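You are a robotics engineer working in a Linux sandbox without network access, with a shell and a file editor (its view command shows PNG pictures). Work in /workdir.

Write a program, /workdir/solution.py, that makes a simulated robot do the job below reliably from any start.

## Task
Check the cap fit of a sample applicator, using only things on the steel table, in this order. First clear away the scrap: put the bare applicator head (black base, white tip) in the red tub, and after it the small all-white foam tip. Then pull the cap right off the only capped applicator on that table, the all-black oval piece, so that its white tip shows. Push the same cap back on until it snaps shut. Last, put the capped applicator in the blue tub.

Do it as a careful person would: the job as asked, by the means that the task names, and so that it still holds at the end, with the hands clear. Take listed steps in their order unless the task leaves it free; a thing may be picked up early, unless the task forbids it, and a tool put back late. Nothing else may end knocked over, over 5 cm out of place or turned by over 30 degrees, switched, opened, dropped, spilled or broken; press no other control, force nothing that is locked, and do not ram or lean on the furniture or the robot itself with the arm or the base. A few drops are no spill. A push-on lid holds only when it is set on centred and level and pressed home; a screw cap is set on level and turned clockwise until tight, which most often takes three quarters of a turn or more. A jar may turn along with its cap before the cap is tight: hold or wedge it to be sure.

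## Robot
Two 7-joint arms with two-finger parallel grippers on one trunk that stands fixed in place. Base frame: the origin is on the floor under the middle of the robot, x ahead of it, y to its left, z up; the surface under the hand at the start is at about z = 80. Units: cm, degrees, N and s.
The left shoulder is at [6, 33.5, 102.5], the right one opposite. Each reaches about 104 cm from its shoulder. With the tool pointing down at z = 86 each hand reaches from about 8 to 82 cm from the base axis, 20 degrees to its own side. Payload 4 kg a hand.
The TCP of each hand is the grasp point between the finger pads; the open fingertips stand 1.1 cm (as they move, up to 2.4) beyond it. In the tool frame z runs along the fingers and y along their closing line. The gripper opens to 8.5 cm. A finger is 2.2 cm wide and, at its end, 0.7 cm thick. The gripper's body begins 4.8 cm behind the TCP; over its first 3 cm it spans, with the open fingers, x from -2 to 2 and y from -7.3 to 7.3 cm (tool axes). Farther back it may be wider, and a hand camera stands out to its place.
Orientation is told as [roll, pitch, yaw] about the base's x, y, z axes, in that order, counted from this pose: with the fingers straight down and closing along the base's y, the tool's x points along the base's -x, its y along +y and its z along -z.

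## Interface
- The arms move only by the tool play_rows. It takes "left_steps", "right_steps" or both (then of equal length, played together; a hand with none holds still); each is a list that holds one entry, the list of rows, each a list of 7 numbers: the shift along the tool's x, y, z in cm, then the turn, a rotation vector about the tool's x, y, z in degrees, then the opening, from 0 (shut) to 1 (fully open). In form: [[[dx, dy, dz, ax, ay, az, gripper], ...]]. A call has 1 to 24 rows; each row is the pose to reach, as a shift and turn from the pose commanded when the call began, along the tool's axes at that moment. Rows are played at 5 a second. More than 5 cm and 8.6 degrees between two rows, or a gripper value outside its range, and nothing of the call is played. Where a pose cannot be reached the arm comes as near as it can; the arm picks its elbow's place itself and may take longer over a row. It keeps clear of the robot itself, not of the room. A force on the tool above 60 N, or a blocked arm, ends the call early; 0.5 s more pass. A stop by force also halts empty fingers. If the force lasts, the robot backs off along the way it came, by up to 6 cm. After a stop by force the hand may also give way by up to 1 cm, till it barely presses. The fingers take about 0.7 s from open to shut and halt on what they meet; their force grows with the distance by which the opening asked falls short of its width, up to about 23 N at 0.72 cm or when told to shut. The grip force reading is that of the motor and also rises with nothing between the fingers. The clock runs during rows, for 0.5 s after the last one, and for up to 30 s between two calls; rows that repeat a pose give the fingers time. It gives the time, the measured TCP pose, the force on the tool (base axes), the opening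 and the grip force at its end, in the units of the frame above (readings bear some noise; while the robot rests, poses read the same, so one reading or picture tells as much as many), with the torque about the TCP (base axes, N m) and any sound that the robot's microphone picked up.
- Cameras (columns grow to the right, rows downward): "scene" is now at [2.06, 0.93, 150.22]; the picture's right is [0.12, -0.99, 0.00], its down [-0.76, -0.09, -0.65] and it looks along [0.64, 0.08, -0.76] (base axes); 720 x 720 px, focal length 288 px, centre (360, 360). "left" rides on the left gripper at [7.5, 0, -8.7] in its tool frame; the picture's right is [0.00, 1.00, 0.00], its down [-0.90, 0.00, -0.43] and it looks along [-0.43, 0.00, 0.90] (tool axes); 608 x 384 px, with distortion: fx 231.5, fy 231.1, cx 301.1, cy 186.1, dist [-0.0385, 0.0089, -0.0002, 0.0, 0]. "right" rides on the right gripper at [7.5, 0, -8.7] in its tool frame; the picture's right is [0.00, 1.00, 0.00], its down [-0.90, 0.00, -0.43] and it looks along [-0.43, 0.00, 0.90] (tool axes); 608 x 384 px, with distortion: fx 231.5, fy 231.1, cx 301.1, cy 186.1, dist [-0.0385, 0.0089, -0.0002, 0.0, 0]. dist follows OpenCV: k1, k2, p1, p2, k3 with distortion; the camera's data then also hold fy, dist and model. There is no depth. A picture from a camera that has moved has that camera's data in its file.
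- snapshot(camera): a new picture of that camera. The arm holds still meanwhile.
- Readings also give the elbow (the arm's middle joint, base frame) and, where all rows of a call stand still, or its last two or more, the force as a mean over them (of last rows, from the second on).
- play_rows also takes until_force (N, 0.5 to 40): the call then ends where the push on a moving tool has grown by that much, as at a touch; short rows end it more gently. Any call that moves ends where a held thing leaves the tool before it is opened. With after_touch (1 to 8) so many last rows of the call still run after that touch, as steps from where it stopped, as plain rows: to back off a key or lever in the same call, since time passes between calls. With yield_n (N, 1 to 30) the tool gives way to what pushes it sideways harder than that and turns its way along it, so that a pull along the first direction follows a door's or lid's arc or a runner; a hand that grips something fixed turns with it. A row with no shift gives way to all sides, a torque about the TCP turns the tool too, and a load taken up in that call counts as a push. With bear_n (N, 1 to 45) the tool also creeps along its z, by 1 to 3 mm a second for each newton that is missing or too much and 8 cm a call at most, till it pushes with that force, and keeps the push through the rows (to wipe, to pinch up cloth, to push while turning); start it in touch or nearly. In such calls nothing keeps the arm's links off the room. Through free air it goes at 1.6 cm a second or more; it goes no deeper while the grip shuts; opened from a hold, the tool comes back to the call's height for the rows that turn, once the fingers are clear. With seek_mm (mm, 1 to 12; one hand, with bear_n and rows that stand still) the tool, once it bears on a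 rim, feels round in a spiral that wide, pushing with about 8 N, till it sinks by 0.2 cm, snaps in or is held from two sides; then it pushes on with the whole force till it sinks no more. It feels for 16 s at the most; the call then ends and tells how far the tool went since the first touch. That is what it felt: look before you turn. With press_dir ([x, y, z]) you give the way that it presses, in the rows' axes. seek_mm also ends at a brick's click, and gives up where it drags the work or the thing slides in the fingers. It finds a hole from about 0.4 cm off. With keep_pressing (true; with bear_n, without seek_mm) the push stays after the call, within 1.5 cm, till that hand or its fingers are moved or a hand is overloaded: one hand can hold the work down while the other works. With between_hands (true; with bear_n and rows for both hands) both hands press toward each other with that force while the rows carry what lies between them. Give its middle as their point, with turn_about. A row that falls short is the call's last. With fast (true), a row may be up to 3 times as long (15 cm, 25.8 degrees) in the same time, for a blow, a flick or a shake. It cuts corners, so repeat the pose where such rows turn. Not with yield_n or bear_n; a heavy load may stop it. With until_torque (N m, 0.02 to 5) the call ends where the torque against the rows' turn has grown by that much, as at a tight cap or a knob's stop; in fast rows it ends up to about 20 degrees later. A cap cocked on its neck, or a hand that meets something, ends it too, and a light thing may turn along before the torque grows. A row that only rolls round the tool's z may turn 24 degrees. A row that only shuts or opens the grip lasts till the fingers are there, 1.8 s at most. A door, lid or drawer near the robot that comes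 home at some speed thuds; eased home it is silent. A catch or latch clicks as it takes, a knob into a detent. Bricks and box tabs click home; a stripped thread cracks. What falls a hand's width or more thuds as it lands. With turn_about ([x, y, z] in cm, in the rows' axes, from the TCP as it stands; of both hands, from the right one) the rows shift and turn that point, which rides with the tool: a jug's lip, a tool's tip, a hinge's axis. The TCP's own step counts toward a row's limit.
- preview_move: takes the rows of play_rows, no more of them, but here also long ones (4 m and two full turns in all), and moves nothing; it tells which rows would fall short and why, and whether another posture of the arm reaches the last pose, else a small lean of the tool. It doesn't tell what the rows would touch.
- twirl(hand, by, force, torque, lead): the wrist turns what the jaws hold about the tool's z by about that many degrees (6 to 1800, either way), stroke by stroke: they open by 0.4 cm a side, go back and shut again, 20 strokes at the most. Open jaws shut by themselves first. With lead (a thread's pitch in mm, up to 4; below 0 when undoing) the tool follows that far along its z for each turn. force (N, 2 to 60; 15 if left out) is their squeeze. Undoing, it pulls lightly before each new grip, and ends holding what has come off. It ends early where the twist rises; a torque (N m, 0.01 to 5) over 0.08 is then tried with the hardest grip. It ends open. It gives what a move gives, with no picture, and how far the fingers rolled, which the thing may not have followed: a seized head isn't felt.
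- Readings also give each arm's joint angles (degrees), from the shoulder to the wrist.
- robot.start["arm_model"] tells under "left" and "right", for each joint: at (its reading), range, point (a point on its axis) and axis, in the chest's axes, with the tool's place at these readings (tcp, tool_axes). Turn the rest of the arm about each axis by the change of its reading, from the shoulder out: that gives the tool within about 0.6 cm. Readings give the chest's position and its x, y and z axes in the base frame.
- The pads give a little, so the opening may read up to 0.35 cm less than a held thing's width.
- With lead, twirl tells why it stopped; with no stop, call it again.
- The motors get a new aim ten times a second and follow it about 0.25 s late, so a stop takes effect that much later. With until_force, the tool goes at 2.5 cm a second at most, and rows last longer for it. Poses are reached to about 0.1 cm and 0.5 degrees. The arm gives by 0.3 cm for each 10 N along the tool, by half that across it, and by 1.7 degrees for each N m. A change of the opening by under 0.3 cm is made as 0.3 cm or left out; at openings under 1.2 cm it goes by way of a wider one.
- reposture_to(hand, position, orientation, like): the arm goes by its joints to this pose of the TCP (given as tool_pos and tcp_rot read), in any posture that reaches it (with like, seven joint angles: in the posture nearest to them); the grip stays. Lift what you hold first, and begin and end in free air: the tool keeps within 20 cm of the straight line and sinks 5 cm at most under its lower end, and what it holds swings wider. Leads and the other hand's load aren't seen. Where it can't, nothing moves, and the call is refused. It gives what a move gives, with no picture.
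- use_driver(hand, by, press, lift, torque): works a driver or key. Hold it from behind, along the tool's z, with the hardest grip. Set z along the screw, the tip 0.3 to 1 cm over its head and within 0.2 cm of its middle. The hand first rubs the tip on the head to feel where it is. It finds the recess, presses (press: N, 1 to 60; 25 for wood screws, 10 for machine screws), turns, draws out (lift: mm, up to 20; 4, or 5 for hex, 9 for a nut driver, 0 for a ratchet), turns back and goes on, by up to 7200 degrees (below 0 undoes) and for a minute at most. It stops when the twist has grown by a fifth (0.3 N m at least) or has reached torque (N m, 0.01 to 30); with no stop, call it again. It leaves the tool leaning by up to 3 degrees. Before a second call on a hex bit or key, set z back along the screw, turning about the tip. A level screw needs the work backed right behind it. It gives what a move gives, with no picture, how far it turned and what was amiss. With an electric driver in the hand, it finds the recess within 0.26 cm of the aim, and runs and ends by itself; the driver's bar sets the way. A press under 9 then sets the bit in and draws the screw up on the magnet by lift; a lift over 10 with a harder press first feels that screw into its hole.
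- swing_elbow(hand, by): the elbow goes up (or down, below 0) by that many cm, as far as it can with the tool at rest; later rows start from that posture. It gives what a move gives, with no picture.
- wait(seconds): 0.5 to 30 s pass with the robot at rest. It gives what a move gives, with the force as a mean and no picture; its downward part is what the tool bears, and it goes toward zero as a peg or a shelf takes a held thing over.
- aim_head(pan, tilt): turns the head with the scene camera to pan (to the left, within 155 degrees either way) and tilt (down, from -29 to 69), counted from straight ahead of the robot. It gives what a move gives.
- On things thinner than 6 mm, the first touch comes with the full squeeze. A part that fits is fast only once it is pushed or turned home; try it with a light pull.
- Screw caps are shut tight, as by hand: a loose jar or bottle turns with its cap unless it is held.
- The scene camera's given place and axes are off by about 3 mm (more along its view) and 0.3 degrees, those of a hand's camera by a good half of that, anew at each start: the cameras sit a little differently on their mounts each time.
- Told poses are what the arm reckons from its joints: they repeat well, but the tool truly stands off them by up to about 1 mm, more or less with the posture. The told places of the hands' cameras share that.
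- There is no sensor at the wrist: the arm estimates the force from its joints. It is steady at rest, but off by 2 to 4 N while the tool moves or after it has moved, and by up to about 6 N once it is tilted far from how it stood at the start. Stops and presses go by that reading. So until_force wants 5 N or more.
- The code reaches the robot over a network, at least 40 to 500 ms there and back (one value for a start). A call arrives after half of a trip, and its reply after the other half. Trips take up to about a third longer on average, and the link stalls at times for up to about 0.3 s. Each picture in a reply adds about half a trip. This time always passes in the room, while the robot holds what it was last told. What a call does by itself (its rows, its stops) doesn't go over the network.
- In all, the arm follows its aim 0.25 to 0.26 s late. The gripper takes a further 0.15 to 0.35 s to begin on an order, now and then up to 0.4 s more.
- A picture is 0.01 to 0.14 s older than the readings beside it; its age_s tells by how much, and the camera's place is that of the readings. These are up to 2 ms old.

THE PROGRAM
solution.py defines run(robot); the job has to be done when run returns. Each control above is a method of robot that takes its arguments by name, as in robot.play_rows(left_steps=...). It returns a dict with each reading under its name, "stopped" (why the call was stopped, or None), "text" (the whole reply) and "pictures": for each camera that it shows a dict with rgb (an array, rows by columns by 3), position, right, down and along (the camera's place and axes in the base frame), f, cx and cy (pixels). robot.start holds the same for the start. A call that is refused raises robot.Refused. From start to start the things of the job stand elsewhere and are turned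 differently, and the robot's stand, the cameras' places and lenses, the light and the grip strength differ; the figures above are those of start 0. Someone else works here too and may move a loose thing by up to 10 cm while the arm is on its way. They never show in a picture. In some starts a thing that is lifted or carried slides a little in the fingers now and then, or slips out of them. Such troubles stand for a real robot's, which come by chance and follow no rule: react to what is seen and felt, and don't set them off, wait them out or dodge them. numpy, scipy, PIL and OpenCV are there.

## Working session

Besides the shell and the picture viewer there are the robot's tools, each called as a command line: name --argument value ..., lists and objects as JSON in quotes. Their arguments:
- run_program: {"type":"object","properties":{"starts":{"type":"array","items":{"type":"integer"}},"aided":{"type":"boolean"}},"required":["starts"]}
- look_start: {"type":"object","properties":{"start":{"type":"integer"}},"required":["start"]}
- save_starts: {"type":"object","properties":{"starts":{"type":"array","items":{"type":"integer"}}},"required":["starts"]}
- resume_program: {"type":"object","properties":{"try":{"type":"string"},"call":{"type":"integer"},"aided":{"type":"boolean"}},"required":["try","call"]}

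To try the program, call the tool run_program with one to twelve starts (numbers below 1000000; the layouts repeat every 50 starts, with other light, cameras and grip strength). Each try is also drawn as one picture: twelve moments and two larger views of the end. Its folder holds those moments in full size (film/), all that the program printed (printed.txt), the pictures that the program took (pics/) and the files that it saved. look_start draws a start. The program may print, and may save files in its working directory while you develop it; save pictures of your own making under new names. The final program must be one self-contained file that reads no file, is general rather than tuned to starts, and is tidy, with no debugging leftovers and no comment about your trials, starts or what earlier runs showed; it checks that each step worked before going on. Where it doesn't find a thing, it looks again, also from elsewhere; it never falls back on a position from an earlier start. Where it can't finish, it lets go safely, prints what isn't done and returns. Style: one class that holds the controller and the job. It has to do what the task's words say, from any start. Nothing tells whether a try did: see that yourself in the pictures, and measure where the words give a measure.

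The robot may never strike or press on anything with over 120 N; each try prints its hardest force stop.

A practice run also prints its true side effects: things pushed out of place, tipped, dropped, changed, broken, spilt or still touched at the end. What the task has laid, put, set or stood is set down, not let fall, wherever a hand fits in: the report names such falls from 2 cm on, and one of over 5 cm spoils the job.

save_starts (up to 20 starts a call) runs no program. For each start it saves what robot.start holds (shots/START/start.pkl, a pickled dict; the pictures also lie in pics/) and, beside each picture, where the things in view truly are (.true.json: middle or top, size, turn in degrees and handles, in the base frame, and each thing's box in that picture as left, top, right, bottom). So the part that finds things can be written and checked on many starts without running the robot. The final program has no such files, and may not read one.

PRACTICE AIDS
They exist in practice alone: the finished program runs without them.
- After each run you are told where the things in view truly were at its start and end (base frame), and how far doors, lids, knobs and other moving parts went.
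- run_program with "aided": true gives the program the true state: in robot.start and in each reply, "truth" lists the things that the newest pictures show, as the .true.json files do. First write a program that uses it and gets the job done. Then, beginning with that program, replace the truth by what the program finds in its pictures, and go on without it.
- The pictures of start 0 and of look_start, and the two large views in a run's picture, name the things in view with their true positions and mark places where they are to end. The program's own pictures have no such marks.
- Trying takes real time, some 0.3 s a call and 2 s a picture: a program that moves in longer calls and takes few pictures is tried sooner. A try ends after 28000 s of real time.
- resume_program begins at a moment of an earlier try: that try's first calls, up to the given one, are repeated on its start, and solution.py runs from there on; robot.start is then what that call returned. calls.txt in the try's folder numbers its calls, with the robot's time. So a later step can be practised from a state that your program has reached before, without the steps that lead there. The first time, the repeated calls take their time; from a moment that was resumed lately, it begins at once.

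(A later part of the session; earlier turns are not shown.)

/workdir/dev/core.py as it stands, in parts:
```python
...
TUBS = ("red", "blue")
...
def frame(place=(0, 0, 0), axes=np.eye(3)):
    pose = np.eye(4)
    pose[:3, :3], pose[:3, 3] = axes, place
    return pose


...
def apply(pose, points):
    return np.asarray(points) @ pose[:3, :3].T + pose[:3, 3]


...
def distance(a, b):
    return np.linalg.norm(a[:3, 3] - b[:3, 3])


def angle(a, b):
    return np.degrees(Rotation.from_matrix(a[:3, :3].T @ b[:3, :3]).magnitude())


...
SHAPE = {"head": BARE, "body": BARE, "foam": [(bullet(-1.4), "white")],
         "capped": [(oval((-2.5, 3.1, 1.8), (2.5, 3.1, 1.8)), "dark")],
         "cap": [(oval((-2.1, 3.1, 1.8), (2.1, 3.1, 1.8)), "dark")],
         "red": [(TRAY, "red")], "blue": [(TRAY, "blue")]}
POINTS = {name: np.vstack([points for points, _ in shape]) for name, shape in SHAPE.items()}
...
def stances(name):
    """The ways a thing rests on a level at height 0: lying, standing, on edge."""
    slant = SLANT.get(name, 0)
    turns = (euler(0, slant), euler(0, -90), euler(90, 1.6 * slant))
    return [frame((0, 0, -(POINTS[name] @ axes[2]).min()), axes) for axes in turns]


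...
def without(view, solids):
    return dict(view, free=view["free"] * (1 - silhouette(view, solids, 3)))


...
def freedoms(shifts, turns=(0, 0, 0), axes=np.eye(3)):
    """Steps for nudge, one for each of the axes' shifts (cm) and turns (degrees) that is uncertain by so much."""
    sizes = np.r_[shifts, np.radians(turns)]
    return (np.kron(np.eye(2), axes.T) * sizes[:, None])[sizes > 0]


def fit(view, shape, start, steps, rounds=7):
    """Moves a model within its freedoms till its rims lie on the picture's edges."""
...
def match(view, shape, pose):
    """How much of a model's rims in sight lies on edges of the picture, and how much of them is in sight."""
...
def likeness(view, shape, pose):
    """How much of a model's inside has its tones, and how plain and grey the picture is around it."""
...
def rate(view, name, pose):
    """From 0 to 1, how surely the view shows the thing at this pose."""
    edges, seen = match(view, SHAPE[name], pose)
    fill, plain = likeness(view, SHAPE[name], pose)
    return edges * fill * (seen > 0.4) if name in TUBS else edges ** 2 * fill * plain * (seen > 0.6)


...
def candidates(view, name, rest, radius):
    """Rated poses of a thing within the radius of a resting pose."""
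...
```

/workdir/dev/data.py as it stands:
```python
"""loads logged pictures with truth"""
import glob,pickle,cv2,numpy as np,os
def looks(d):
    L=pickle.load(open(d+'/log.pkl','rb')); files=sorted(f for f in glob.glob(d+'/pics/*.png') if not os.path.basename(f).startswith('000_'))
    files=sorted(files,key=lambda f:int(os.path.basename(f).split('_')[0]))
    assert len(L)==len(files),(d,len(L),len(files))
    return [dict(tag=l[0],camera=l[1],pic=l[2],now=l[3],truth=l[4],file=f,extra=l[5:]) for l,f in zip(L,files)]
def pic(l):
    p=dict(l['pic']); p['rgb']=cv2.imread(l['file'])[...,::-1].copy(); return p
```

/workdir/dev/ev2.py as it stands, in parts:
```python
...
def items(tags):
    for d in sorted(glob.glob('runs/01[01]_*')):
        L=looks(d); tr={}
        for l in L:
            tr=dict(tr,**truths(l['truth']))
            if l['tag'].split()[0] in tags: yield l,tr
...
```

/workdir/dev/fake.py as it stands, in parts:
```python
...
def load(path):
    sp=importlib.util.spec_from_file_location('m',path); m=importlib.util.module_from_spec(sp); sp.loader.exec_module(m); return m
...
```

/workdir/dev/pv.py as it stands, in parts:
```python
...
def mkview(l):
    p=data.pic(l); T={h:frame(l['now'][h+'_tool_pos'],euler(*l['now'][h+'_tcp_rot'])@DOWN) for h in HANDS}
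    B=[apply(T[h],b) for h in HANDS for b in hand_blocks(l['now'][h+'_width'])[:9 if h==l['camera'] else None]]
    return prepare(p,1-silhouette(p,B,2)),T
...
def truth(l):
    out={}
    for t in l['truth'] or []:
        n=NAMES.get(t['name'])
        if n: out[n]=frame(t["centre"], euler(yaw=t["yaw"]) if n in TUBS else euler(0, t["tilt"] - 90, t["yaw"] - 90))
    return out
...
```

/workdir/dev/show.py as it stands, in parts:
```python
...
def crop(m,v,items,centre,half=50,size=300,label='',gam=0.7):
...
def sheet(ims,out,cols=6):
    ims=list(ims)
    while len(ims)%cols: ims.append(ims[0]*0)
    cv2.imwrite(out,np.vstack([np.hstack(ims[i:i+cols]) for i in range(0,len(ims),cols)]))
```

run_program --starts '[152,153,155,157,160,161,162,164,165,168,169,172]' --aided true

```text
start 152: the program ran to its end; ended at 164 s after 84 calls; force stops 0; side effects: none; picture: runs/017_start152/film.png
truly, at the start (base frame, cm): applicator head middle [67.0, 4.8, 80.7], turned 0.0 degrees; reject tub middle [91.3, 4.6, 82.5], turned 21.0 degrees; spare white tip middle [73.0, -2.0, 80.6], turned 0.0 degrees; capped applicator middle [67.0, -15.2, 80.9], turned 0.0 degrees; sample tub middle [72.4, -31.1, 82.5], turned -27.0 degrees; black cap middle [67.0, -15.9, 80.9], turned 0.0 degrees
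truly, at the end (base frame, cm): applicator head middle [93.5, 5.7, 81.1], turned -64.0 degrees; reject tub middle [91.2, 4.7, 82.5], turned 21.0 degrees; spare white tip middle [89.4, 4.8, 81.0], turned -62.0 degrees; capped applicator middle [72.6, -30.7, 81.3], turned -30.0 degrees; sample tub middle [72.4, -31.1, 82.5], turned -27.0 degrees
truly, parts that move: spray bottle trigger turns from 0 (shut) to 20 (open) degrees: -0 at the start, -0 to -0 on the way, -0 at the end; inspection lamp switch slides from 0 (shut) to 2 (open) mm: -0 at the start, -0 to -0 on the way, -0 at the end
calls 84 pics 21 cpu 24 apart False seam [2.48]

start 153: the program ran to its end; ended at 183 s after 94 calls; force stops 0; side effects: none; picture: runs/017_start153/film.png
truly, at the start (base frame, cm): applicator head middle [62.0, 9.8, 80.7], turned 0.0 degrees; reject tub middle [84.1, 14.8, 82.5], turned -18.0 degrees; spare white tip middle [68.0, 3.0, 80.6], turned 0.0 degrees; capped applicator middle [62.0, -10.2, 80.9], turned 0.0 degrees; sample tub middle [61.9, -23.8, 82.5], turned -138.0 degrees; black cap middle [62.0, -10.9, 80.9], turned 0.0 degrees
truly, at the end (base frame, cm): applicator head middle [87.2, 14.8, 81.1], turned -44.0 degrees; reject tub middle [84.1, 14.8, 82.5], turned -18.0 degrees; spare white tip middle [83.7, 16.4, 81.0], turned -42.0 degrees; capped applicator middle [61.5, -23.5, 81.3], turned 45.0 degrees; sample tub middle [61.9, -23.8, 82.5], turned -138.0 degrees; black cap middle [62.0, -24.0, 81.3], turned 45.0 degrees; empty tray middle [70.6, -58.0, 80.7], turned -90.0 degrees
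truly, parts that move: inspection lamp switch slides from 0 (shut) to 2 (open) mm: -0 at the start, -0 to -0 on the way, -0 at the end; spray bottle trigger turns from 0 (shut) to 20 (open) degrees: -0 at the start, -0 to -0 on the way, -0 at the end
calls 94 pics 24 cpu 27 apart False seam [1.89]

start 155: the program ran to its end; ended at 196 s after 86 calls; force stops 0; side effects: none; picture: runs/017_start155/film.png
truly, at the start (base frame, cm): applicator head middle [62.0, 4.8, 80.7], turned 0.0 degrees; reject tub middle [80.3, -10.7, 82.5], turned -100.0 degrees; spare white tip middle [68.0, -2.0, 80.6], turned 0.0 degrees; capped applicator middle [62.0, -15.2, 80.9], turned 0.0 degrees; sample tub middle [66.9, -29.4, 82.5], turned 172.0 degrees; black cap middle [62.0, -15.9, 80.9], turned 0.0 degrees
truly, at the end (base frame, cm): applicator head middle [79.6, -14.4, 81.1], turned -29.0 degrees; reject tub middle [80.3, -10.7, 82.5], turned -100.0 degrees; spare white tip middle [81.8, -6.9, 81.0], turned -28.0 degrees; capped applicator middle [66.8, -29.2, 81.3], turned 0.0 degrees; sample tub middle [66.9, -29.4, 82.5], turned 171.0 degrees; black cap middle [66.8, -29.9, 81.3], turned 0.0 degrees; empty tray middle [70.6, -63.0, 80.7], turned -90.0 degrees
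truly, parts that move: spray bottle trigger turns from 0 (shut) to 20 (open) degrees: -0 at the start, -0 to -0 on the way, -0 at the end; inspection lamp switch slides from 0 (shut) to 2 (open) mm: -0 at the start, -0 to -0 on the way, -0 at the end
calls 86 pics 21 cpu 68 apart False seam [2.28]

start 157: the program ran to its end; ended at 198 s after 94 calls; force stops 0; side effects: none; picture: runs/017_start157/film.png
truly, at the start (base frame, cm): applicator head middle [54.3, -33.3, 80.7], turned -45.0 degrees; reject tub middle [66.5, -49.6, 82.5], turned 65.0 degrees; spare white tip middle [53.7, -42.4, 80.6], turned -45.0 degrees; capped applicator middle [40.2, -47.5, 80.9], turned -45.0 degrees; sample tub middle [34.2, -62.0, 82.5], turned 162.0 degrees; black cap middle [39.7, -48.0, 80.9], turned -45.0 degrees; spray bottle trigger middle [67.4, -66.4, 102.5], turned to -0.0 degrees (shut 0.0, open 20.0); spray bottle middle [64.8, -69.0, 93.5], turned -135.0 degrees
truly, at the end (base frame, cm): applicator head middle [65.5, -52.1, 81.1], turned -25.0 degrees; reject tub middle [66.5, -49.6, 82.5], turned 65.0 degrees; spare white tip middle [68.5, -47.5, 81.0], turned 104.0 degrees; capped applicator middle [39.5, -62.1, 81.3], turned 165.0 degrees; sample tub middle [39.6, -61.3, 82.5], turned 163.0 degrees; black cap middle [39.7, -61.4, 81.3], turned 165.0 degrees; empty tray middle [12.5, -87.4, 80.7], turned -135.0 degrees; spray bottle trigger middle [67.4, -66.4, 102.5], turned to -0.0 degrees (shut 0.0, open 20.0); ink pad middle [48.1, -90.5, 80.8], turned -45.0 degrees; spray bottle middle [64.8, -69.0, 93.5], turned -135.0 degrees
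truly, parts that move: spray bottle trigger turns from 0 (shut) to 20 (open) degrees: -0 at the start, -0 to -0 on the way, -0 at the end; inspection lamp switch slides from 0 (shut) to 2 (open) mm: -0 at the start, -0 to -0 on the way, -0 at the end
16.3      sight red ([69.4, -48.6, 82.5], 154, 'up', [0.0, 0.0, 1.0]) ratings [0.65, 0.07, 0.05] err 3.11 #6
89.3 SHIFT blue [34.8, -61.9, 82.5] -> [39.6, -61.3, 82.5] 163.0 0 pull_cap>pick>approach>confirm>glance
191.8      sight red ([64.2, -50.6, 82.5], 84, 'up', [0.0, 0.0, 1.0]) ratings [0.6] err 2.54 #93
calls 94 pics 24 cpu 41 apart False seam [2.24]

start 160: the program ran to its end; ended at 195 s after 87 calls; force stops 0; side effects: none; picture: runs/017_start160/film.png
truly, at the start (base frame, cm): applicator head middle [62.0, 9.8, 80.7], turned 0.0 degrees; reject tub middle [81.2, 5.1, 82.5], turned -158.0 degrees; spare white tip middle [68.0, 3.0, 80.6], turned 0.0 degrees; capped applicator middle [62.0, -10.2, 80.9], turned 0.0 degrees; sample tub middle [78.3, -17.5, 82.5], turned 172.0 degrees; black cap middle [62.0, -10.9, 80.9], turned 0.0 degrees
truly, at the end (base frame, cm): applicator head middle [78.1, 3.7, 81.1], turned -45.0 degrees; reject tub middle [81.2, 5.1, 82.5], turned -158.0 degrees; spare white tip middle [81.7, 6.3, 81.0], turned -45.0 degrees; capped applicator middle [78.2, -16.6, 81.3], turned -30.0 degrees; sample tub middle [78.3, -17.5, 82.5], turned 172.0 degrees; empty tray middle [70.6, -58.0, 80.7], turned -90.0 degrees
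truly, parts that move: spray bottle trigger turns from 0 (shut) to 20 (open) degrees: -0 at the start, -0 to -0 on the way, -0 at the end; inspection lamp switch slides from 0 (shut) to 2 (open) mm: -0 at the start, -0 to -0 on the way, -0 at the end
87.8      sight blue ([78.0, -18.3, 82.5], -9, 'up', [0.0, 0.0, 1.0]) ratings [0.7, 0.6, 0.38] err 0.89 #37
calls 87 pics 21 cpu 28 apart False seam [1.82]

start 161: the program ran to its end; ended at 171 s after 82 calls; force stops 0; side effects: none; picture: runs/017_start161/film.png
truly, at the start (base frame, cm): applicator head middle [54.3, -33.4, 80.7], turned -45.0 degrees; reject tub middle [68.5, -43.5, 82.5], turned -132.0 degrees; spare white tip middle [53.7, -42.4, 80.6], turned -45.0 degrees; capped applicator middle [40.2, -47.5, 80.9], turned -45.0 degrees; sample tub middle [49.7, -58.2, 82.5], turned 136.0 degrees; black cap middle [39.7, -48.0, 80.9], turned -45.0 degrees; spray bottle trigger middle [67.4, -66.4, 102.5], turned to -0.0 degrees (shut 0.0, open 20.0); spray bottle middle [64.8, -69.0, 93.5], turned -135.0 degrees
truly, at the end (base frame, cm): applicator head middle [66.3, -45.8, 81.1], turned -45.0 degrees; reject tub middle [68.5, -43.5, 82.5], turned -132.0 degrees; spare white tip middle [71.3, -43.0, 81.0], turned 50.0 degrees; capped applicator middle [49.6, -58.3, 81.3], turned 135.0 degrees; sample tub middle [49.7, -58.2, 82.5], turned 136.0 degrees; empty tray middle [12.4, -87.4, 80.7], turned -135.0 degrees; black cap middle [50.1, -57.8, 81.3], turned 135.0 degrees; spray bottle trigger middle [67.4, -66.4, 102.5], turned to -0.0 degrees (shut 0.0, open 20.0); ink pad middle [48.1, -90.5, 80.8], turned -45.0 degrees; spray bottle middle [64.8, -69.0, 93.5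], turned -135.0 degrees
truly, parts that move: spray bottle trigger turns from 0 (shut) to 20 (open) degrees: -0 at the start, -0 to -0 on the way, -0 at the end; inspection lamp switch slides from 0 (shut) to 2 (open) mm: -0 at the start, -0 to -0 on the way, -0 at the end
calls 82 pics 21 cpu 40 apart False seam [2.31]

start 162: the program ran to its end; ended at 175 s after 83 calls; force stops 0; side effects: none; picture: runs/017_start162/film.png
truly, at the start (base frame, cm): applicator head middle [57.0, 14.8, 80.7], turned 0.0 degrees; reject tub middle [81.8, 19.8, 82.5], turned -9.0 degrees; spare white tip middle [63.0, 8.0, 80.6], turned 0.0 degrees; capped applicator middle [57.0, -5.2, 80.9], turned 0.0 degrees; sample tub middle [60.4, -19.7, 82.5], turned 20.0 degrees; black cap middle [57.0, -5.9, 80.9], turned 0.0 degrees
truly, at the end (base frame, cm): applicator head middle [82.4, 18.8, 81.1], turned 95.0 degrees; reject tub middle [81.8, 19.8, 82.5], turned -9.0 degrees; capped applicator middle [60.4, -19.3, 81.3], turned 16.0 degrees; sample tub middle [60.4, -19.7, 82.5], turned 20.0 degrees; empty tray middle [65.6, -53.0, 80.7], turned -90.0 degrees; black cap middle [60.6, -20.0, 81.3], turned 16.0 degrees
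truly, parts that move: spray bottle trigger turns from 0 (shut) to 20 (open) degrees: -0 at the start, -0 to -0 on the way, -0 at the end; inspection lamp switch slides from 0 (shut) to 2 (open) mm: -0 at the start, -0 to -0 on the way, -0 at the end
calls 83 pics 21 cpu 26 apart False seam [1.72]

start 164: the program ran to its end; ended at 175 s after 93 calls; force stops 0; side effects: none; picture: runs/017_start164/film.png
truly, at the start (base frame, cm): applicator head middle [54.3, -33.4, 80.7], turned -45.0 degrees; reject tub middle [60.0, -54.2, 82.5], turned 113.0 degrees; spare white tip middle [53.7, -42.4, 80.6], turned -45.0 degrees; capped applicator middle [40.2, -47.5, 80.9], turned -45.0 degrees; sample tub middle [38.9, -66.6, 82.5], turned 143.0 degrees; black cap middle [39.7, -48.0, 80.9], turned -45.0 degrees; spray bottle trigger middle [67.4, -66.4, 102.5], turned to -0.0 degrees (shut 0.0, open 20.0)
truly, at the end (base frame, cm): applicator head middle [61.0, -53.9, 81.1], turned 104.0 degrees; reject tub middle [60.0, -54.2, 82.5], turned 113.0 degrees; spare white tip middle [62.6, -58.1, 81.0], turned -135.0 degrees; capped applicator middle [39.3, -66.4, 81.3], turned -30.0 degrees; sample tub middle [38.9, -66.6, 82.5], turned 143.0 degrees; black cap middle [38.9, -67.0, 81.3], turned -30.0 degrees; empty tray middle [12.4, -87.4, 80.7], turned -135.0 degrees; spray bottle trigger middle [67.4, -66.4, 102.5], turned to -0.0 degrees (shut 0.0, open 20.0); ink pad middle [48.1, -90.5, 80.8], turned -45.0 degrees; spray bottle middle [64.8, -69.0, 93.5], turned -135.0 degrees
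truly, parts that move: spray bottle trigger turns from 0 (shut) to 20 (open) degrees: -0 at the start, -0 to -0 on the way, -0 at the end; inspection lamp switch slides from 0 (shut) to 2 (open) mm: -0 at the start, -0 to -0 on the way, -0 at the end
30.7      sight red ([59.1, -52.5, 82.5], -67, 'up', [0.0, 0.0, 1.0]) ratings [0.66, 0.64, 0.01] err 1.93 #12
calls 93 pics 25 cpu 47 apart False seam [1.68]

start 165: the program ran to its end; ended at 149 s after 81 calls; force stops 0; side effects: none; picture: runs/017_start165/film.png
truly, at the start (base frame, cm): applicator head middle [57.9, -36.9, 80.7], turned -45.0 degrees; reject tub middle [73.3, -52.3, 82.5], turned -62.0 degrees; spare white tip middle [57.3, -46.0, 80.6], turned -45.0 degrees; capped applicator middle [43.7, -51.0, 80.9], turned -45.0 degrees; sample tub middle [48.0, -68.8, 82.5], turned -52.0 degrees; black cap middle [43.2, -51.5, 80.9], turned -45.0 degrees; spray bottle trigger middle [70.9, -69.9, 102.5], turned to -0.0 degrees (shut 0.0, open 20.0); spray bottle middle [68.3, -72.5, 93.5], turned -135.0 degrees; inspection lamp plug middle [87.6, -73.4, 97.0], turned -135.0 degrees; ink pad middle [51.6, -94.0, 80.8], turned -45.0 degrees
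truly, at the end (base frame, cm): applicator head middle [74.9, -53.8, 81.1], turned 105.0 degrees; reject tub middle [73.3, -52.3, 82.5], turned -62.0 degrees; spare white tip middle [73.5, -50.2, 81.0], turned -25.0 degrees; capped applicator middle [48.6, -68.4, 81.3], turned -45.0 degrees; sample tub middle [48.0, -68.8, 82.5], turned -52.0 degrees; black cap middle [48.1, -68.9, 81.3], turned -45.0 degrees; empty tray middle [16.0, -90.9, 80.7], turned -135.0 degrees
truly, parts that move: spray bottle trigger turns from 0 (shut) to 20 (open) degrees: -0 at the start, -0 to -0 on the way, -0 at the end; inspection lamp switch slides from 0 (shut) to 2 (open) mm: -0 at the start, -0 to -0 on the way, -0 at the end
calls 81 pics 21 cpu 36 apart False seam [2.78]

start 168: the program ran to its end; ended at 144 s after 83 calls; force stops 0; side effects: none; picture: runs/017_start168/film.png
truly, at the start (base frame, cm): applicator head middle [62.0, 9.8, 80.7], turned 0.0 degrees; reject tub middle [86.7, 12.2, 82.5], turned 178.0 degrees; spare white tip middle [68.0, 3.0, 80.6], turned 0.0 degrees; capped applicator middle [62.0, -10.2, 80.9], turned 0.0 degrees; sample tub middle [79.4, -18.6, 82.5], turned 135.0 degrees; black cap middle [62.0, -10.9, 80.9], turned 0.0 degrees
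truly, at the end (base frame, cm): applicator head middle [85.2, 12.7, 81.1], turned -48.0 degrees; reject tub middle [86.7, 12.2, 82.5], turned 178.0 degrees; spare white tip middle [90.0, 14.1, 81.0], turned -55.0 degrees; capped applicator middle [78.8, -17.7, 81.3], turned -45.0 degrees; sample tub middle [79.4, -18.6, 82.5], turned 135.0 degrees; empty tray middle [70.6, -58.0, 80.7], turned -90.0 degrees
truly, parts that move: spray bottle trigger turns from 0 (shut) to 20 (open) degrees: -0 at the start, -0 to -0 on the way, -0 at the end; inspection lamp switch slides from 0 (shut) to 2 (open) mm: -0 at the start, -0 to -0 on the way, -0 at the end
calls 83 pics 21 cpu 24 apart False seam [1.4]

start 169: the program ran to its end; ended at 155 s after 88 calls; force stops 0; side effects: none; picture: runs/017_start169/film.png
truly, at the start (base frame, cm): applicator head middle [62.0, 4.8, 80.7], turned 0.0 degrees; reject tub middle [78.9, 8.6, 82.5], turned 176.0 degrees; spare white tip middle [68.0, -2.0, 80.6], turned 0.0 degrees; capped applicator middle [62.0, -15.2, 80.9], turned 0.0 degrees; sample tub middle [84.3, -13.3, 82.5], turned 97.0 degrees; black cap middle [62.0, -15.9, 80.9], turned 0.0 degrees
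truly, at the end (base frame, cm): applicator head middle [81.1, 9.5, 81.1], turned -30.0 degrees; reject tub middle [78.9, 8.6, 82.5], turned 176.0 degrees; spare white tip middle [77.4, 9.7, 81.0], turned -79.0 degrees; capped applicator middle [85.5, -13.3, 81.3], turned -90.0 degrees; sample tub middle [84.3, -13.3, 82.5], turned 97.0 degrees; empty tray middle [70.6, -63.0, 80.7], turned -90.0 degrees
truly, parts that move: spray bottle trigger turns from 0 (shut) to 20 (open) degrees: -0 at the start, -0 to -0 on the way, -0 at the end; inspection lamp switch slides from 0 (shut) to 2 (open) mm: -0 at the start, -0 to -0 on the way, -0 at the end
calls 88 pics 21 cpu 28 apart False seam [2.55]

start 172: the program ran to its end; ended at 167 s after 93 calls; force stops 0; side effects: none; picture: runs/017_start172/film.png
truly, at the start (base frame, cm): applicator head middle [62.0, 9.8, 80.7], turned 0.0 degrees; reject tub middle [80.4, 11.4, 82.5], turned 164.0 degrees; spare white tip middle [68.0, 3.0, 80.6], turned 0.0 degrees; capped applicator middle [62.0, -10.2, 80.9], turned 0.0 degrees; sample tub middle [62.2, -24.5, 82.5], turned -45.0 degrees; black cap middle [62.0, -10.9, 80.9], turned 0.0 degrees
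truly, at the end (base frame, cm): applicator head middle [82.4, 11.5, 81.1], turned -47.0 degrees; reject tub middle [80.4, 11.4, 82.5], turned 164.0 degrees; spare white tip middle [79.0, 12.8, 81.0], turned -101.0 degrees; capped applicator middle [62.3, -24.2, 81.3], turned -45.0 degrees; sample tub middle [62.2, -24.5, 82.5], turned -45.0 degrees; black cap middle [61.8, -24.7, 81.3], turned -45.0 degrees; empty tray middle [70.6, -58.0, 80.7], turned -90.0 degrees
truly, parts that move: inspection lamp switch slides from 0 (shut) to 2 (open) mm: -0 at the start, -0 to -0 on the way, -0 at the end
calls 93 pics 24 cpu 30 apart False seam [2.27]
```

```bash
cd /workdir && grep -n -E "SHIFT|sight|look" runs/017_start157/trace.txt | cut -c1-200 | sed -n 1,60p; echo; grep -n -B3 -A12 "#12$" runs/017_start164/trace.txt | cut -c1-200; grep "sight foam" runs/017_start162/trace.txt
```

```text
4:4   look scene survey>scene_view
5:     sight red ([65.7, -49.2, 82.5], -117, 'up', [0.0, 0.0, 1.0]) ratings [0.89, 0.0, 0.0] err 0.94 #4
6:     sight blue None ratings [0.36, 0.0, 0.0] err None #4
7:     sight head ([53.8, -33.1, 80.7], -131, 'up', [-0.2, 0.0, 1.0]) ratings [0.97, 0.05, 0.0] err 0.53 #4
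8:     sight capped ([39.3, -47.5, 80.9], -137, 'up', [0.0, 0.0, 1.0]) ratings [1.0, 0.31, 0.31] err 0.7 #4
9:     sight foam ([53.1, -42.3, 80.6], -138, 'up', [-0.1, 0.0, 1.0]) ratings [1.0, 0.32, 0.27] err 0.59 #4
11:6   look right pick>approach>confirm>glance
12:     sight red ([69.4, -48.6, 82.5], 154, 'up', [0.0, 0.0, 1.0]) ratings [0.65, 0.07, 0.05] err 3.11 #6
13:     sight head ([54.4, -33.2, 80.7], -136, 'up', [-0.2, 0.0, 1.0]) ratings [0.99, 0.14, 0.0] err 0.1 #6
19:12   look right put>lower>confirm>glance
20:     sight red ([66.4, -49.6, 82.5], 64, 'up', [0.0, 0.0, 1.0]) ratings [0.83, 0.29, 0.04] err 0.08 #12
22:14   look right put>lower>confirm>glance
23:     sight red ([66.4, -49.7, 82.5], 64, 'up', [0.0, 0.0, 1.0]) ratings [0.78, 0.78, 0.46] err 0.11 #14
27:18   look right put>lower>inside
30:21   look right put>glance
31:     sight red ([66.4, -49.7, 82.5], 65, 'up', [0.0, 0.0, 1.0]) ratings [0.87, 0.78, 0.17] err 0.12 #21
32:     sight head ([65.5, -51.9, 81.1], -116, 'up', [-0.2, 0.0, 1.0]) ratings [0.96, 0.15, 0.0] err 0.19 #21
34:23   look right pick>approach>confirm>glance
35:     sight red ([66.5, -49.6, 82.5], 65, 'up', [0.0, 0.0, 1.0]) ratings [0.83, 0.48] err 0.02 #23
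36:     sight foam ([53.8, -42.4, 80.6], -136, 'up', [-0.1, 0.0, 1.0]) ratings [1.0, 0.15, 0.15] err 0.09 #23
42:29   look right put>lower>confirm>glance
43:     sight red ([66.4, -49.9, 82.5], 65, 'up', [0.0, 0.0, 1.0]) ratings [0.9, 0.9, 0.1] err 0.33 #29
47:33   look right put>lower>inside
50:36   look right put>glance
51:     sight red ([66.5, -49.9, 82.5], 64, 'up', [0.0, 0.0, 1.0]) ratings [0.95, 0.2, 0.16] err 0.34 #36
52:     sight foam ([68.4, -47.8, 81.0], 13, 'up', [-0.1, 0.0, 1.0]) ratings [1.0, 0.24, 0.13] err 0.38 #36
54:SHIFT blue [34.8, -61.9, 82.5] -> [39.6, -61.3, 82.5] 163.0 0 pull_cap>pick>approach>confirm>glance
55:38   look right pull_cap>pick>approach>confirm>glance
56:     sight red None ratings [0.0] err None #38
57:     sight capped ([40.0, -48.0, 80.9], -135, 'up', [0.0, 0.0, 1.0]) ratings [0.84, 0.1, 0.0] err 0.27 #38
60:41   look right pull_cap>pick>approach
67:48   look right pull_cap>take_base
70:50   look left pull_cap>take_base>measure_end>measure_end
78:56   look right pull_cap
81:58   look left push_cap>measure_end>measure_end
84:60   look right push_cap
88:62   look right push_cap
102:74   look right push_cap
110:81   look scene locate>search_places>scene_view
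111:     sight blue ([38.9, -60.6, 82.5], -16, 'up', [0.0, 0.0, 1.0]) ratings [0.84, 0.0, 0.0] err 1.01 #81
113:83   look right locate>glance
114:     sight red None ratings [0.0, 0.0] err None #83
115:     sight blue ([39.4, -61.4, 82.5], -17, 'up', [0.0, 0.0, 1.0]) ratings [0.76, 0.02, 0.0] err 0.23 #83
118:86   look right put>lower>confirm>glance
119:     sight red None ratings [0.54] err None #86
120:     sight blue ([39.6, -61.4, 82.5], -17, 'up', [0.0, 0.0, 1.0]) ratings [0.69, 0.53, 0.1] err 0.14 #86
124:90   look right put>lower>inside
127:93   look right put>glance
128:     sight red ([64.2, -50.6, 82.5], 84, 'up', [0.0, 0.0, 1.0]) ratings [0.6] err 2.54 #93
129:     sight blue ([39.5, -61.4, 82.5], -17, 'up', [0.0, 0.0, 1.0]) ratings [0.83, 0.83, 0.25] err 0.13 #93
130:     sight capped ([39.6, -61.6, 81.3], 74, 'up', [0.0, 0.0, 1.0]) ratings [0.99, 0.07, 0.01] err 0.17 #93

17-10 24.9 pick>rise r [55.0, -32.7, 90.6] [-0.0, -0.0, 44.0] w 3.11 g 34.5 F 2.8  head@r[1.1, 0.1, 1.7]  
18-11 30.7 put>lower>travel r [57.1, -49.7, 90.4] [-0.0, 0.0, 120.0] w 3.08 g 34.2 F 4.9  head@r[1.1, 0.0, 1.7]  
19-12   look right put>lower>confirm>glance
20:     sight blue None ratings [0.03, 0.01, 0.0] err None #12
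21:     sight red ([59.1, -52.5, 82.5], -67, 'up', [0.0, 0.0, 1.0]) ratings [0.66, 0.64, 0.01] err 1.93 #12
22-13 38.2 put>lower>travel r [56.6, -55.1, 90.6] [0.0, 20.0, -165.0] w 3.08 g 34.4 F 3.3  head@r[1.1, 0.0, 1.8]  
23-14 39.2 put>lower r [59.1, -54.4, 88.7] [0.0, 20.0, -165.0] w 3.08 g 34.3 F 0.8  head@r[1.1, 0.0, 1.7]  
24-15 42.0 put>lower r [59.1, -54.4, 83.3] [-0.0, 20.0, -165.0] w 3.08 g 34.3 F 3.1  head@r[1.1, 0.1, 1.7]  
25-16   look right put>lower>inside
26-17 44.0 put>let_go>release>grip r [59.1, -54.4, 83.2] [-0.0, 20.0, -165.0] w 3.83 g 0.1 F 3.1   
27-18 45.5 put>let_go>rise r [56.6, -55.2, 90.6] [-0.0, 20.0, -165.0] w 3.83 g 0.0 F 2.0   
28-19   look right put>glance
29-     sight red ([59.8, -54.4, 82.5], -67, 'up', [0.0, 0.0, 1.0]) ratings [0.95, 0.54, 0.15] err 0.28 #19
30-     sight blue None ratings [0.0] err None #19
31-     sight head ([60.8, -54.2, 81.1], 14, 'up', [-0.2, 0.0, 1.0]) ratings [0.97, 0.18, 0.05] err 0.35 #19
32-20 51.9 pick>approach>travel r [52.7, -41.8, 90.5] [0.0, -0.0, -137.0] w 3.56 g 0.1 F 3.1   
33-21   look right pick>approach>confirm>glance
     sight foam ([63.2, 7.8, 80.6], -97, 'up', [-0.1, 0.0, 1.0]) ratings [1.0, 0.02, 0.0] err 0.28 #4
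     sight foam ([63.0, 7.8, 80.6], -91, 'up', [-0.1, 0.0, 1.0]) ratings [0.98, 0.25, 0.04] err 0.23 #22
     sight foam ([82.8, 22.0, 81.0], -142, 'up', [-0.1, 0.0, 1.0]) ratings [1.0, 1.0, 0.32] err 0.06 #35
```

View /workdir/runs/017_start157/film.png

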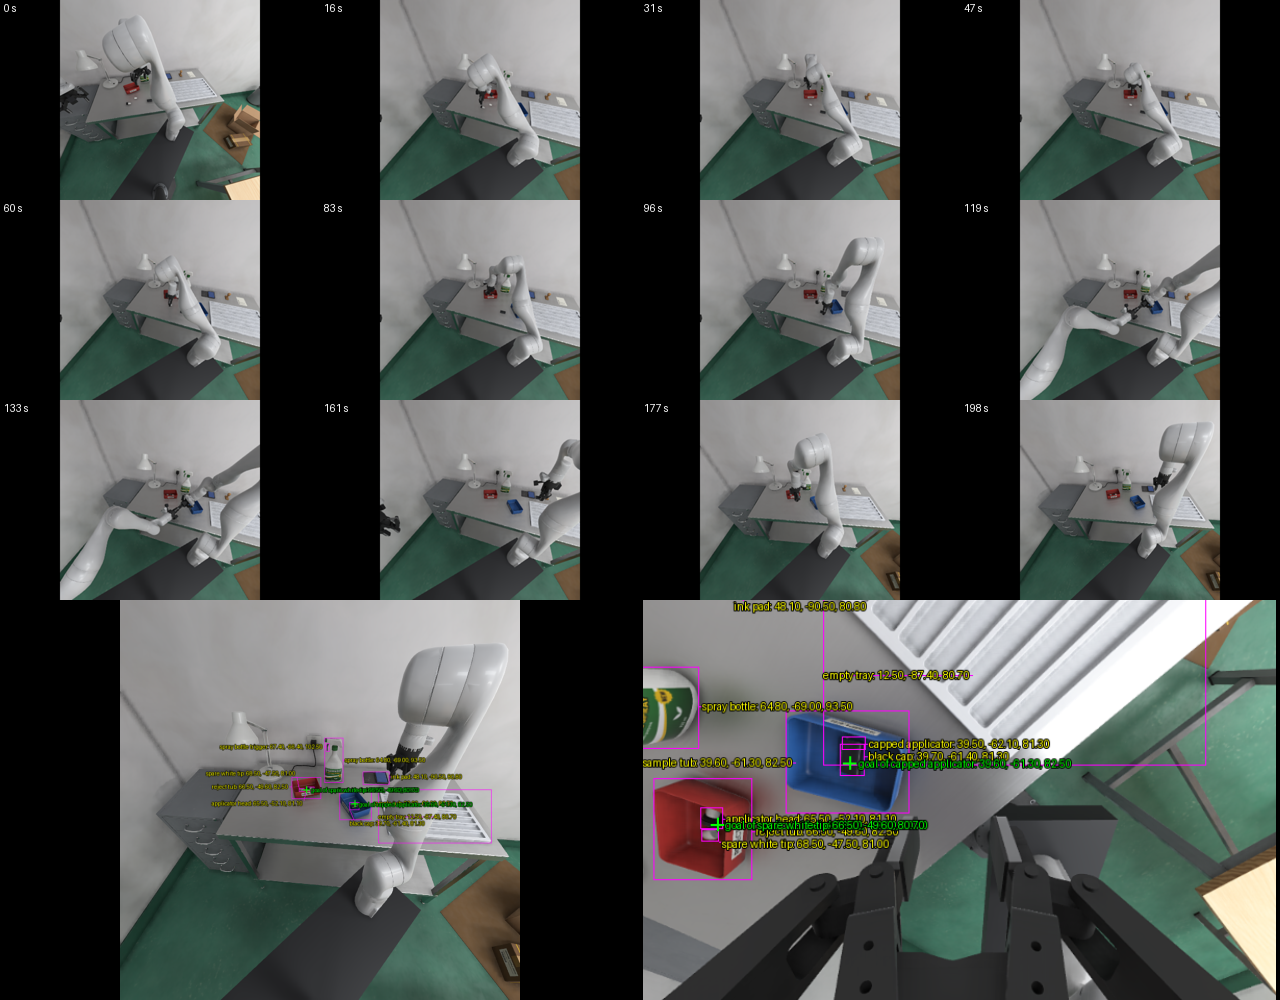

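```bash
cd /workdir && cat dev/show.py | head -40; cat > /tmp/t6.py <<'EOF'
import sys; sys.path.insert(0,'/workdir/dev')
from pv import *
ims=[]
for run,c,name in [('017_start164',12,'red'),('017_start157',6,'red'),('017_start157',93,'red'),('017_start160',37,'blue')]:
    l=[l for l in data.looks('/workdir/runs/'+run) if l['extra'][2]==c][0]; v,T=mkview(l); things,held,_=l['extra']; t=truth(l)[name]
    C=sorted(candidates(v,name,frame((*things[name][:2,3],80))@stances(name)[0],14),key=lambda o:-o[0])
    tp=fit(v,SHAPE[name],t,freedoms((0.5,0.5,0),(0,0,3)))
    print(run,c,'prior err',round(distance(things[name],t),2),[(round(r,2),round(distance(p,t),2),np.round(match(v,SHAPE[name],p),2).tolist()) for r,p in C],'true',round(rate(v,name,tp),2),np.round(match(v,SHAPE[name],tp),2),np.round(likeness(v,SHAPE[name],tp),2),round(distance(tp,t),2))
    ims.append(show.crop(core,v,[(SHAPE[name],t,(0,255,0)),(SHAPE[name],C[0][1],(255,255,0))],(304,192),304,500,run[9:],0.7))
show.sheet(ims,'/workdir/view/a.png',2)
EOF
OMP_NUM_THREADS=1 python3 /tmp/t6.py
```

```text
import cv2,numpy as np
def crop(m,v,items,centre,half=50,size=300,label='',gam=0.7):
    c=np.round(centre).astype(int); k=size/(2*half)
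    M=np.array([[k,0,-k*(c[0]-half)+k/2-0.5],[0,k,-k*(c[1]-half)+k/2-0.5]])
    im=cv2.warpAffine((255*(np.clip(v['rgb'][...,::-1],0,255)*(0.8+0.2*v['free'][...,None])/255.)**gam).astype(np.uint8),M,(size,size),flags=cv2.INTER_CUBIC)
    for shape,p,col in items:
        for _,px,_,_ in m.outline(v,shape,p):
            for q in px: cv2.circle(im,tuple((M@np.r_[q,1]).round().astype(int).tolist()),1,col,-1)
    for i,t in enumerate(label.split('\n')): cv2.putText(im,t,(3,14+15*i),0,0.45,(0,0,255),1)
    return im
def sheet(ims,out,cols=6):
    ims=list(ims)
    while len(ims)%cols: ims.append(ims[0]*0)
    cv2.imwrite(out,np.vstack([np.hstack(ims[i:i+cols]) for i in range(0,len(ims),cols)]))
017_start164 12 prior err 1.47 [(np.float64(0.66), np.float64(1.93), [0.7200000286102295, 0.8199999928474426]), (np.float64(0.64), np.float64(1.95), [0.7099999785423279, 0.8199999928474426]), (np.float64(0.01), np.float64(11.98), [0.25999999046325684, 0.6899999976158142]), (np.float64(0.01), np.float64(13.47), [0.30000001192092896, 0.8299999833106995])] true 0.88 [0.93 0.6 ] [0.95 0.54] 0.21
017_start157 6 prior err 0.94 [(np.float64(0.65), np.float64(3.11), [0.7699999809265137, 0.4300000071525574]), (np.float64(0.07), np.float64(12.43), [0.2199999988079071, 0.6299999952316284]), (np.float64(0.05), np.float64(12.34), [0.18000000715255737, 0.7699999809265137]), (np.float64(0.0), np.float64(0.07), [0.9900000095367432, 0.3499999940395355])] true 0.0 [0.99 0.36] [0.83 0.47] 0.08
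017_start157 93 prior err 0.34 [(np.float64(0.6), np.float64(2.54), [0.6100000143051147, 0.4300000071525574])] true 0.82 [0.82 0.42] [1.   0.76] 0.17
017_start160 37 prior err 0.37 [(np.float64(0.7), np.float64(0.89), [0.7099999785423279, 0.6399999856948853]), (np.float64(0.6), np.float64(0.5), [0.6800000071525574, 0.6399999856948853]), (np.float64(0.38), np.float64(5.31), [0.4399999976158142, 0.5]), (np.float64(0.06), np.float64(8.84), [0.25, 0.8600000143051147])] true 0.7 [0.71 0.64] [0.99 0.14] 0.88
```

View /workdir/view/a.png

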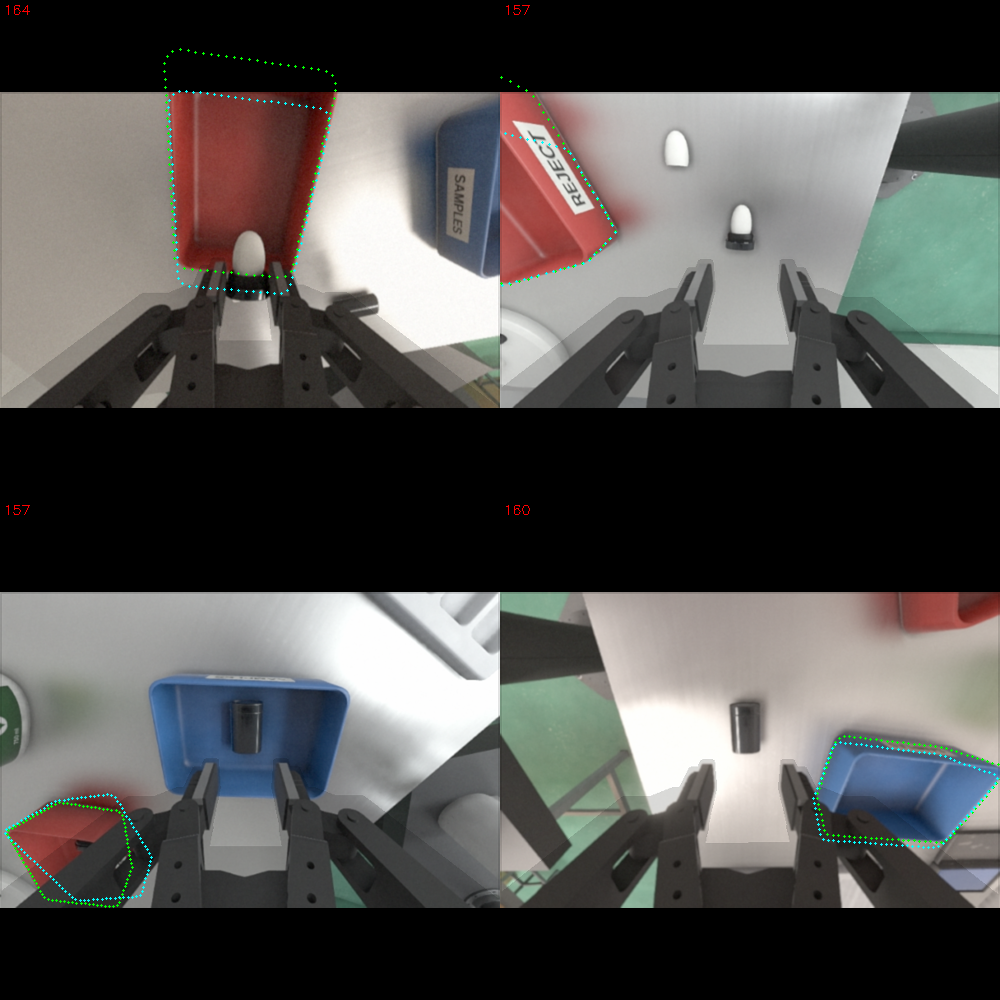

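```bash
cd /workdir && cat > /tmp/t7.py <<'EOF'
import sys; sys.path.insert(0,'/workdir/dev')
from pv import *; import glob,pickle
def settle(view, shape, pose, d=1.5):
    steps = freedoms((0.5, 0.5, 0), (0, 0, 3))
    poses = [fit(view, shape, pose @ frame((x, y, 0)), steps) for x, y in ((0, 0), (d, 0), (-d, 0), (0, d), (0, -d))]
    return poses
R=[]
for d in sorted(glob.glob('runs/01[4-7]_*'))[int(sys.argv[1])::2]:
    for l in data.looks(d):
        if not l['tag'].endswith('glance'): continue
        v,T=mkview(l); things,held,c=l['extra']; tr=truth(l)
        v=without(v,[apply(T[h]@it,POINTS[n]) for h,(n,it) in held.items()])
        for name in TUBS:
            if name not in things or name not in tr: continue
            t=tr[name]; S=SHAPE[name]
            if np.linalg.norm(t[:2,3]-T[l['camera']][:2,3])>32: continue
            def info(p):
                a=angle(p,t); return dict(err=distance(p,t),ang=min(a,180-a),m=match(v,S,p),fill=likeness(v,S,p)[0],rate=rate(v,name,p),move=distance(p,things[name]),pose=p)
            C=sorted(candidates(v,name,frame((*things[name][:2,3],80))@stances(name)[0],14),key=lambda o:-o[0])
            R.append(dict(run=d[14:],c=c,name=name,tag=l['tag'],near=np.linalg.norm(t[:2,3]-T[l['camera']][:2,3]),prior=info(things[name]),known=[info(p) for p in settle(v,S,things[name])],cand=[info(p) for _,p in C],cs=[info(p) for p in settle(v,S,C[0][1])] if C else []))
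pickle.dump(R,open(f'/tmp/R{sys.argv[1]}.pkl','wb'))
EOF
export OMP_NUM_THREADS=1; time (python3 /tmp/t7.py 0 & python3 /tmp/t7.py 1; wait)
```

```text
real	2m29.993s
user	4m14.096s
sys	0m0.715s
```

```bash
cd /workdir && cat > /tmp/t8.py <<'EOF'
import pickle,numpy as np
R=pickle.load(open('/tmp/R0.pkl','rb'))+pickle.load(open('/tmp/R1.pkl','rb')); print(len(R))
def old(r): return r['cand'][0] if r['cand'] and r['cand'][0]['rate']>0.6 else None
def pickbest(L,w=0.0): 
    L=[o for o in L if o['rate']>0.6]
    return max(L,key=lambda o:o['rate']-w*min(o['move'],3)) if L else None
def v1(r): return pickbest(r['cand']+r['known'][:1])
def v2(r): return pickbest(r['cand']+r['known'])
def v3(r): return pickbest(r['cand']+r['cs'])
def v4(r): return pickbest(r['cand']+r['cs']+r['known'][:1])
def v5(r): return pickbest(r['cand']+r['cs']+r['known'][:1],0.03)
def v6(r):
    b=pickbest(r['cand']+r['cs']+r['known'][:1],0.03); k=r['known'][0]
    if b and k['m'][1]<=0.4 and k['m'][1]>0.1 and k['m'][0]*k['fill']>b['rate']: return None
    return b
def v7(r):
    b=pickbest(r['cand']+r['cs']+r['known'][:1],0.03)
    return b if b and (b['m'][1]>0.5 or b['rate']>0.8) else None
for f in (old,v1,v2,v3,v4,v5,v6,v7):
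    for lab,S in (('target',[r for r in R if 'lower' in r['tag'] and r['near']<16]),('all',R)):
        o=[f(r) for r in S]; e=np.array([(x or r['prior'])['err'] for x,r in zip(o,S)])
        print(f.__name__,lab,len(S),'none',sum(x is None for x in o),'err pct',np.percentile(e,[50,90,97,100]).round(2),'>1:',(e>1).sum(),end=' | ')
    print()
for r in R:
    x=v7(r)
    if x and x['err']>0.7 or (not x and 'lower' in r['tag'] and r['near']<16): print(r['run'],r['c'],r['name'],r['tag'],round(r['near']),'prior',round(r['prior']['err'],2),x and [round(float(x[k]),2) for k in('err','ang','rate')],x and np.round(x['m'],2))
EOF
python3 /tmp/t8.py
```

```text
446
old target 88 none 1 err pct [0.16 0.31 0.53 1.94] >1: 2 | old all 446 none 209 err pct [0.24 1.01 1.35 3.11] >1: 45 | 
v1 target 88 none 1 err pct [0.16 0.31 0.53 1.92] >1: 2 | v1 all 446 none 205 err pct [0.23 0.98 1.35 3.11] >1: 44 | 
v2 target 88 none 1 err pct [0.17 0.29 0.42 1.14] >1: 1 | v2 all 446 none 204 err pct [0.23 1.01 1.35 3.11] >1: 45 | 
v3 target 88 none 1 err pct [0.16 0.28 0.43 1.14] >1: 1 | v3 all 446 none 204 err pct [0.23 1.08 1.41 3.12] >1: 47 | 
v4 target 88 none 1 err pct [0.16 0.29 0.43 1.14] >1: 1 | v4 all 446 none 203 err pct [0.23 1.06 1.35 3.12] >1: 46 | 
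v5 target 88 none 1 err pct [0.16 0.29 0.43 1.14] >1: 1 | v5 all 446 none 203 err pct [0.23 1.06 1.35 3.12] >1: 46 | 
v6 target 88 none 1 err pct [0.16 0.29 0.43 1.14] >1: 1 | v6 all 446 none 204 err pct [0.23 1.01 1.35 1.92] >1: 45 | 
v7 target 88 none 1 err pct [0.16 0.29 0.43 1.14] >1: 1 | v7 all 446 none 214 err pct [0.23 1.01 1.35 1.92] >1: 45 | 
160 37 blue pull_cap>pick>approach>confirm>glance 17 prior 0.37 [0.87, 0.65, 0.7] [0.71 0.64]
165 37 blue pull_cap>pick>approach>confirm>glance 17 prior 0.17 [1.44, 1.61, 0.63] [0.63 0.56]
65 37 blue pull_cap>pick>approach>confirm>glance 18 prior 0.71 [1.82, 0.95, 0.6] [0.61 0.54]
130 13 blue put>lower>confirm>glance 15 prior 1.14 None None
```

```bash
cd /workdir && grep -i -E -B3 -A3 "slip|SHIFT" runs/010_start13/printed.txt runs/010_start48/printed.txt runs/011_start52/printed.txt | cut -c1-260 | head -50; python3 - <<'EOF'
import glob,re,numpy as np
# in-hand slides seen in the traces
for f in sorted(glob.glob('/workdir/runs/01[4-7]*/trace.txt')):
    last={}
    for l in open(f):
        for n,h,v in re.findall(r' (\w+)@([lr])(\[.*?\])',l):
            v=np.array(eval(v)); k=(n,h)
            if k in last and np.abs(v-last[k][0]).max()>0.25 and int(l.split()[0])-last[k][1]<4: print(f[14:-10],l.split()[:3],k,last[k][0],v)
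            last[k]=(v,int(l.split()[0]))
EOF
```

```text
runs/010_start13/printed.txt-   pick cost 3.6 r head 3.1 [30, -90]
runs/010_start13/printed.txt-   put cost 18.8 [50, -165]
runs/010_start13/printed.txt:  SHIFT 28.6 reject tub [92.4, 8.1, 82.5] 11.0 -> [93.3, 8.4, 82.5] 11.0 0 hand right [88.33, 7.36, 85.5]
runs/010_start13/printed.txt-   pick cost 10.8 r foam 2.1 [30, -90]
runs/010_start13/printed.txt-   put cost 23.7 [50, -150]
runs/010_start13/printed.txt-   pick cost 0.8 r capped 3.1 [0, -90]
--
runs/010_start48/printed.txt-   pick cost 2.7 r head 3.1 [20, -90]
runs/010_start48/printed.txt-   put cost 16.2 [50, -165]
runs/010_start48/printed.txt:  SHIFT 33.6 reject tub [91.7, 10.6, 82.5] -6.0 -> [92.5, 10.7, 82.5] -5.0 0 hand right [88.6, 10.87, 85.8]
runs/010_start48/printed.txt-   pick cost 7.1 r foam 2.1 [30, -90]
runs/010_start48/printed.txt-   put cost 28.1 [50, -165]
runs/010_start48/printed.txt-   pick cost 0.6 r capped 3.1 [0, -90]
--
runs/011_start52/printed.txt-   pick cost 0.6 r capped 3.1 [0, -90]
runs/011_start52/printed.txt-   work cost 12.7
runs/011_start52/printed.txt-  STOP 92.8 stopped in row 1 (left hand): the held thing left the tool; the commanded pose is now the measured one
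runs/011_start52/printed.txt:TROUBLE the body slipped out of the left hand
017_start160 ['12', '35.5', 'put>lower>travel'] ('head', 'r') [-1.6  0.1  1.6] [-1.7 -0.   2. ]
017_start165 ['11', '31.6', 'put>lower>travel'] ('head', 'r') [ 1.  -0.1  1.6] [ 1.  -0.1  1.9]
```

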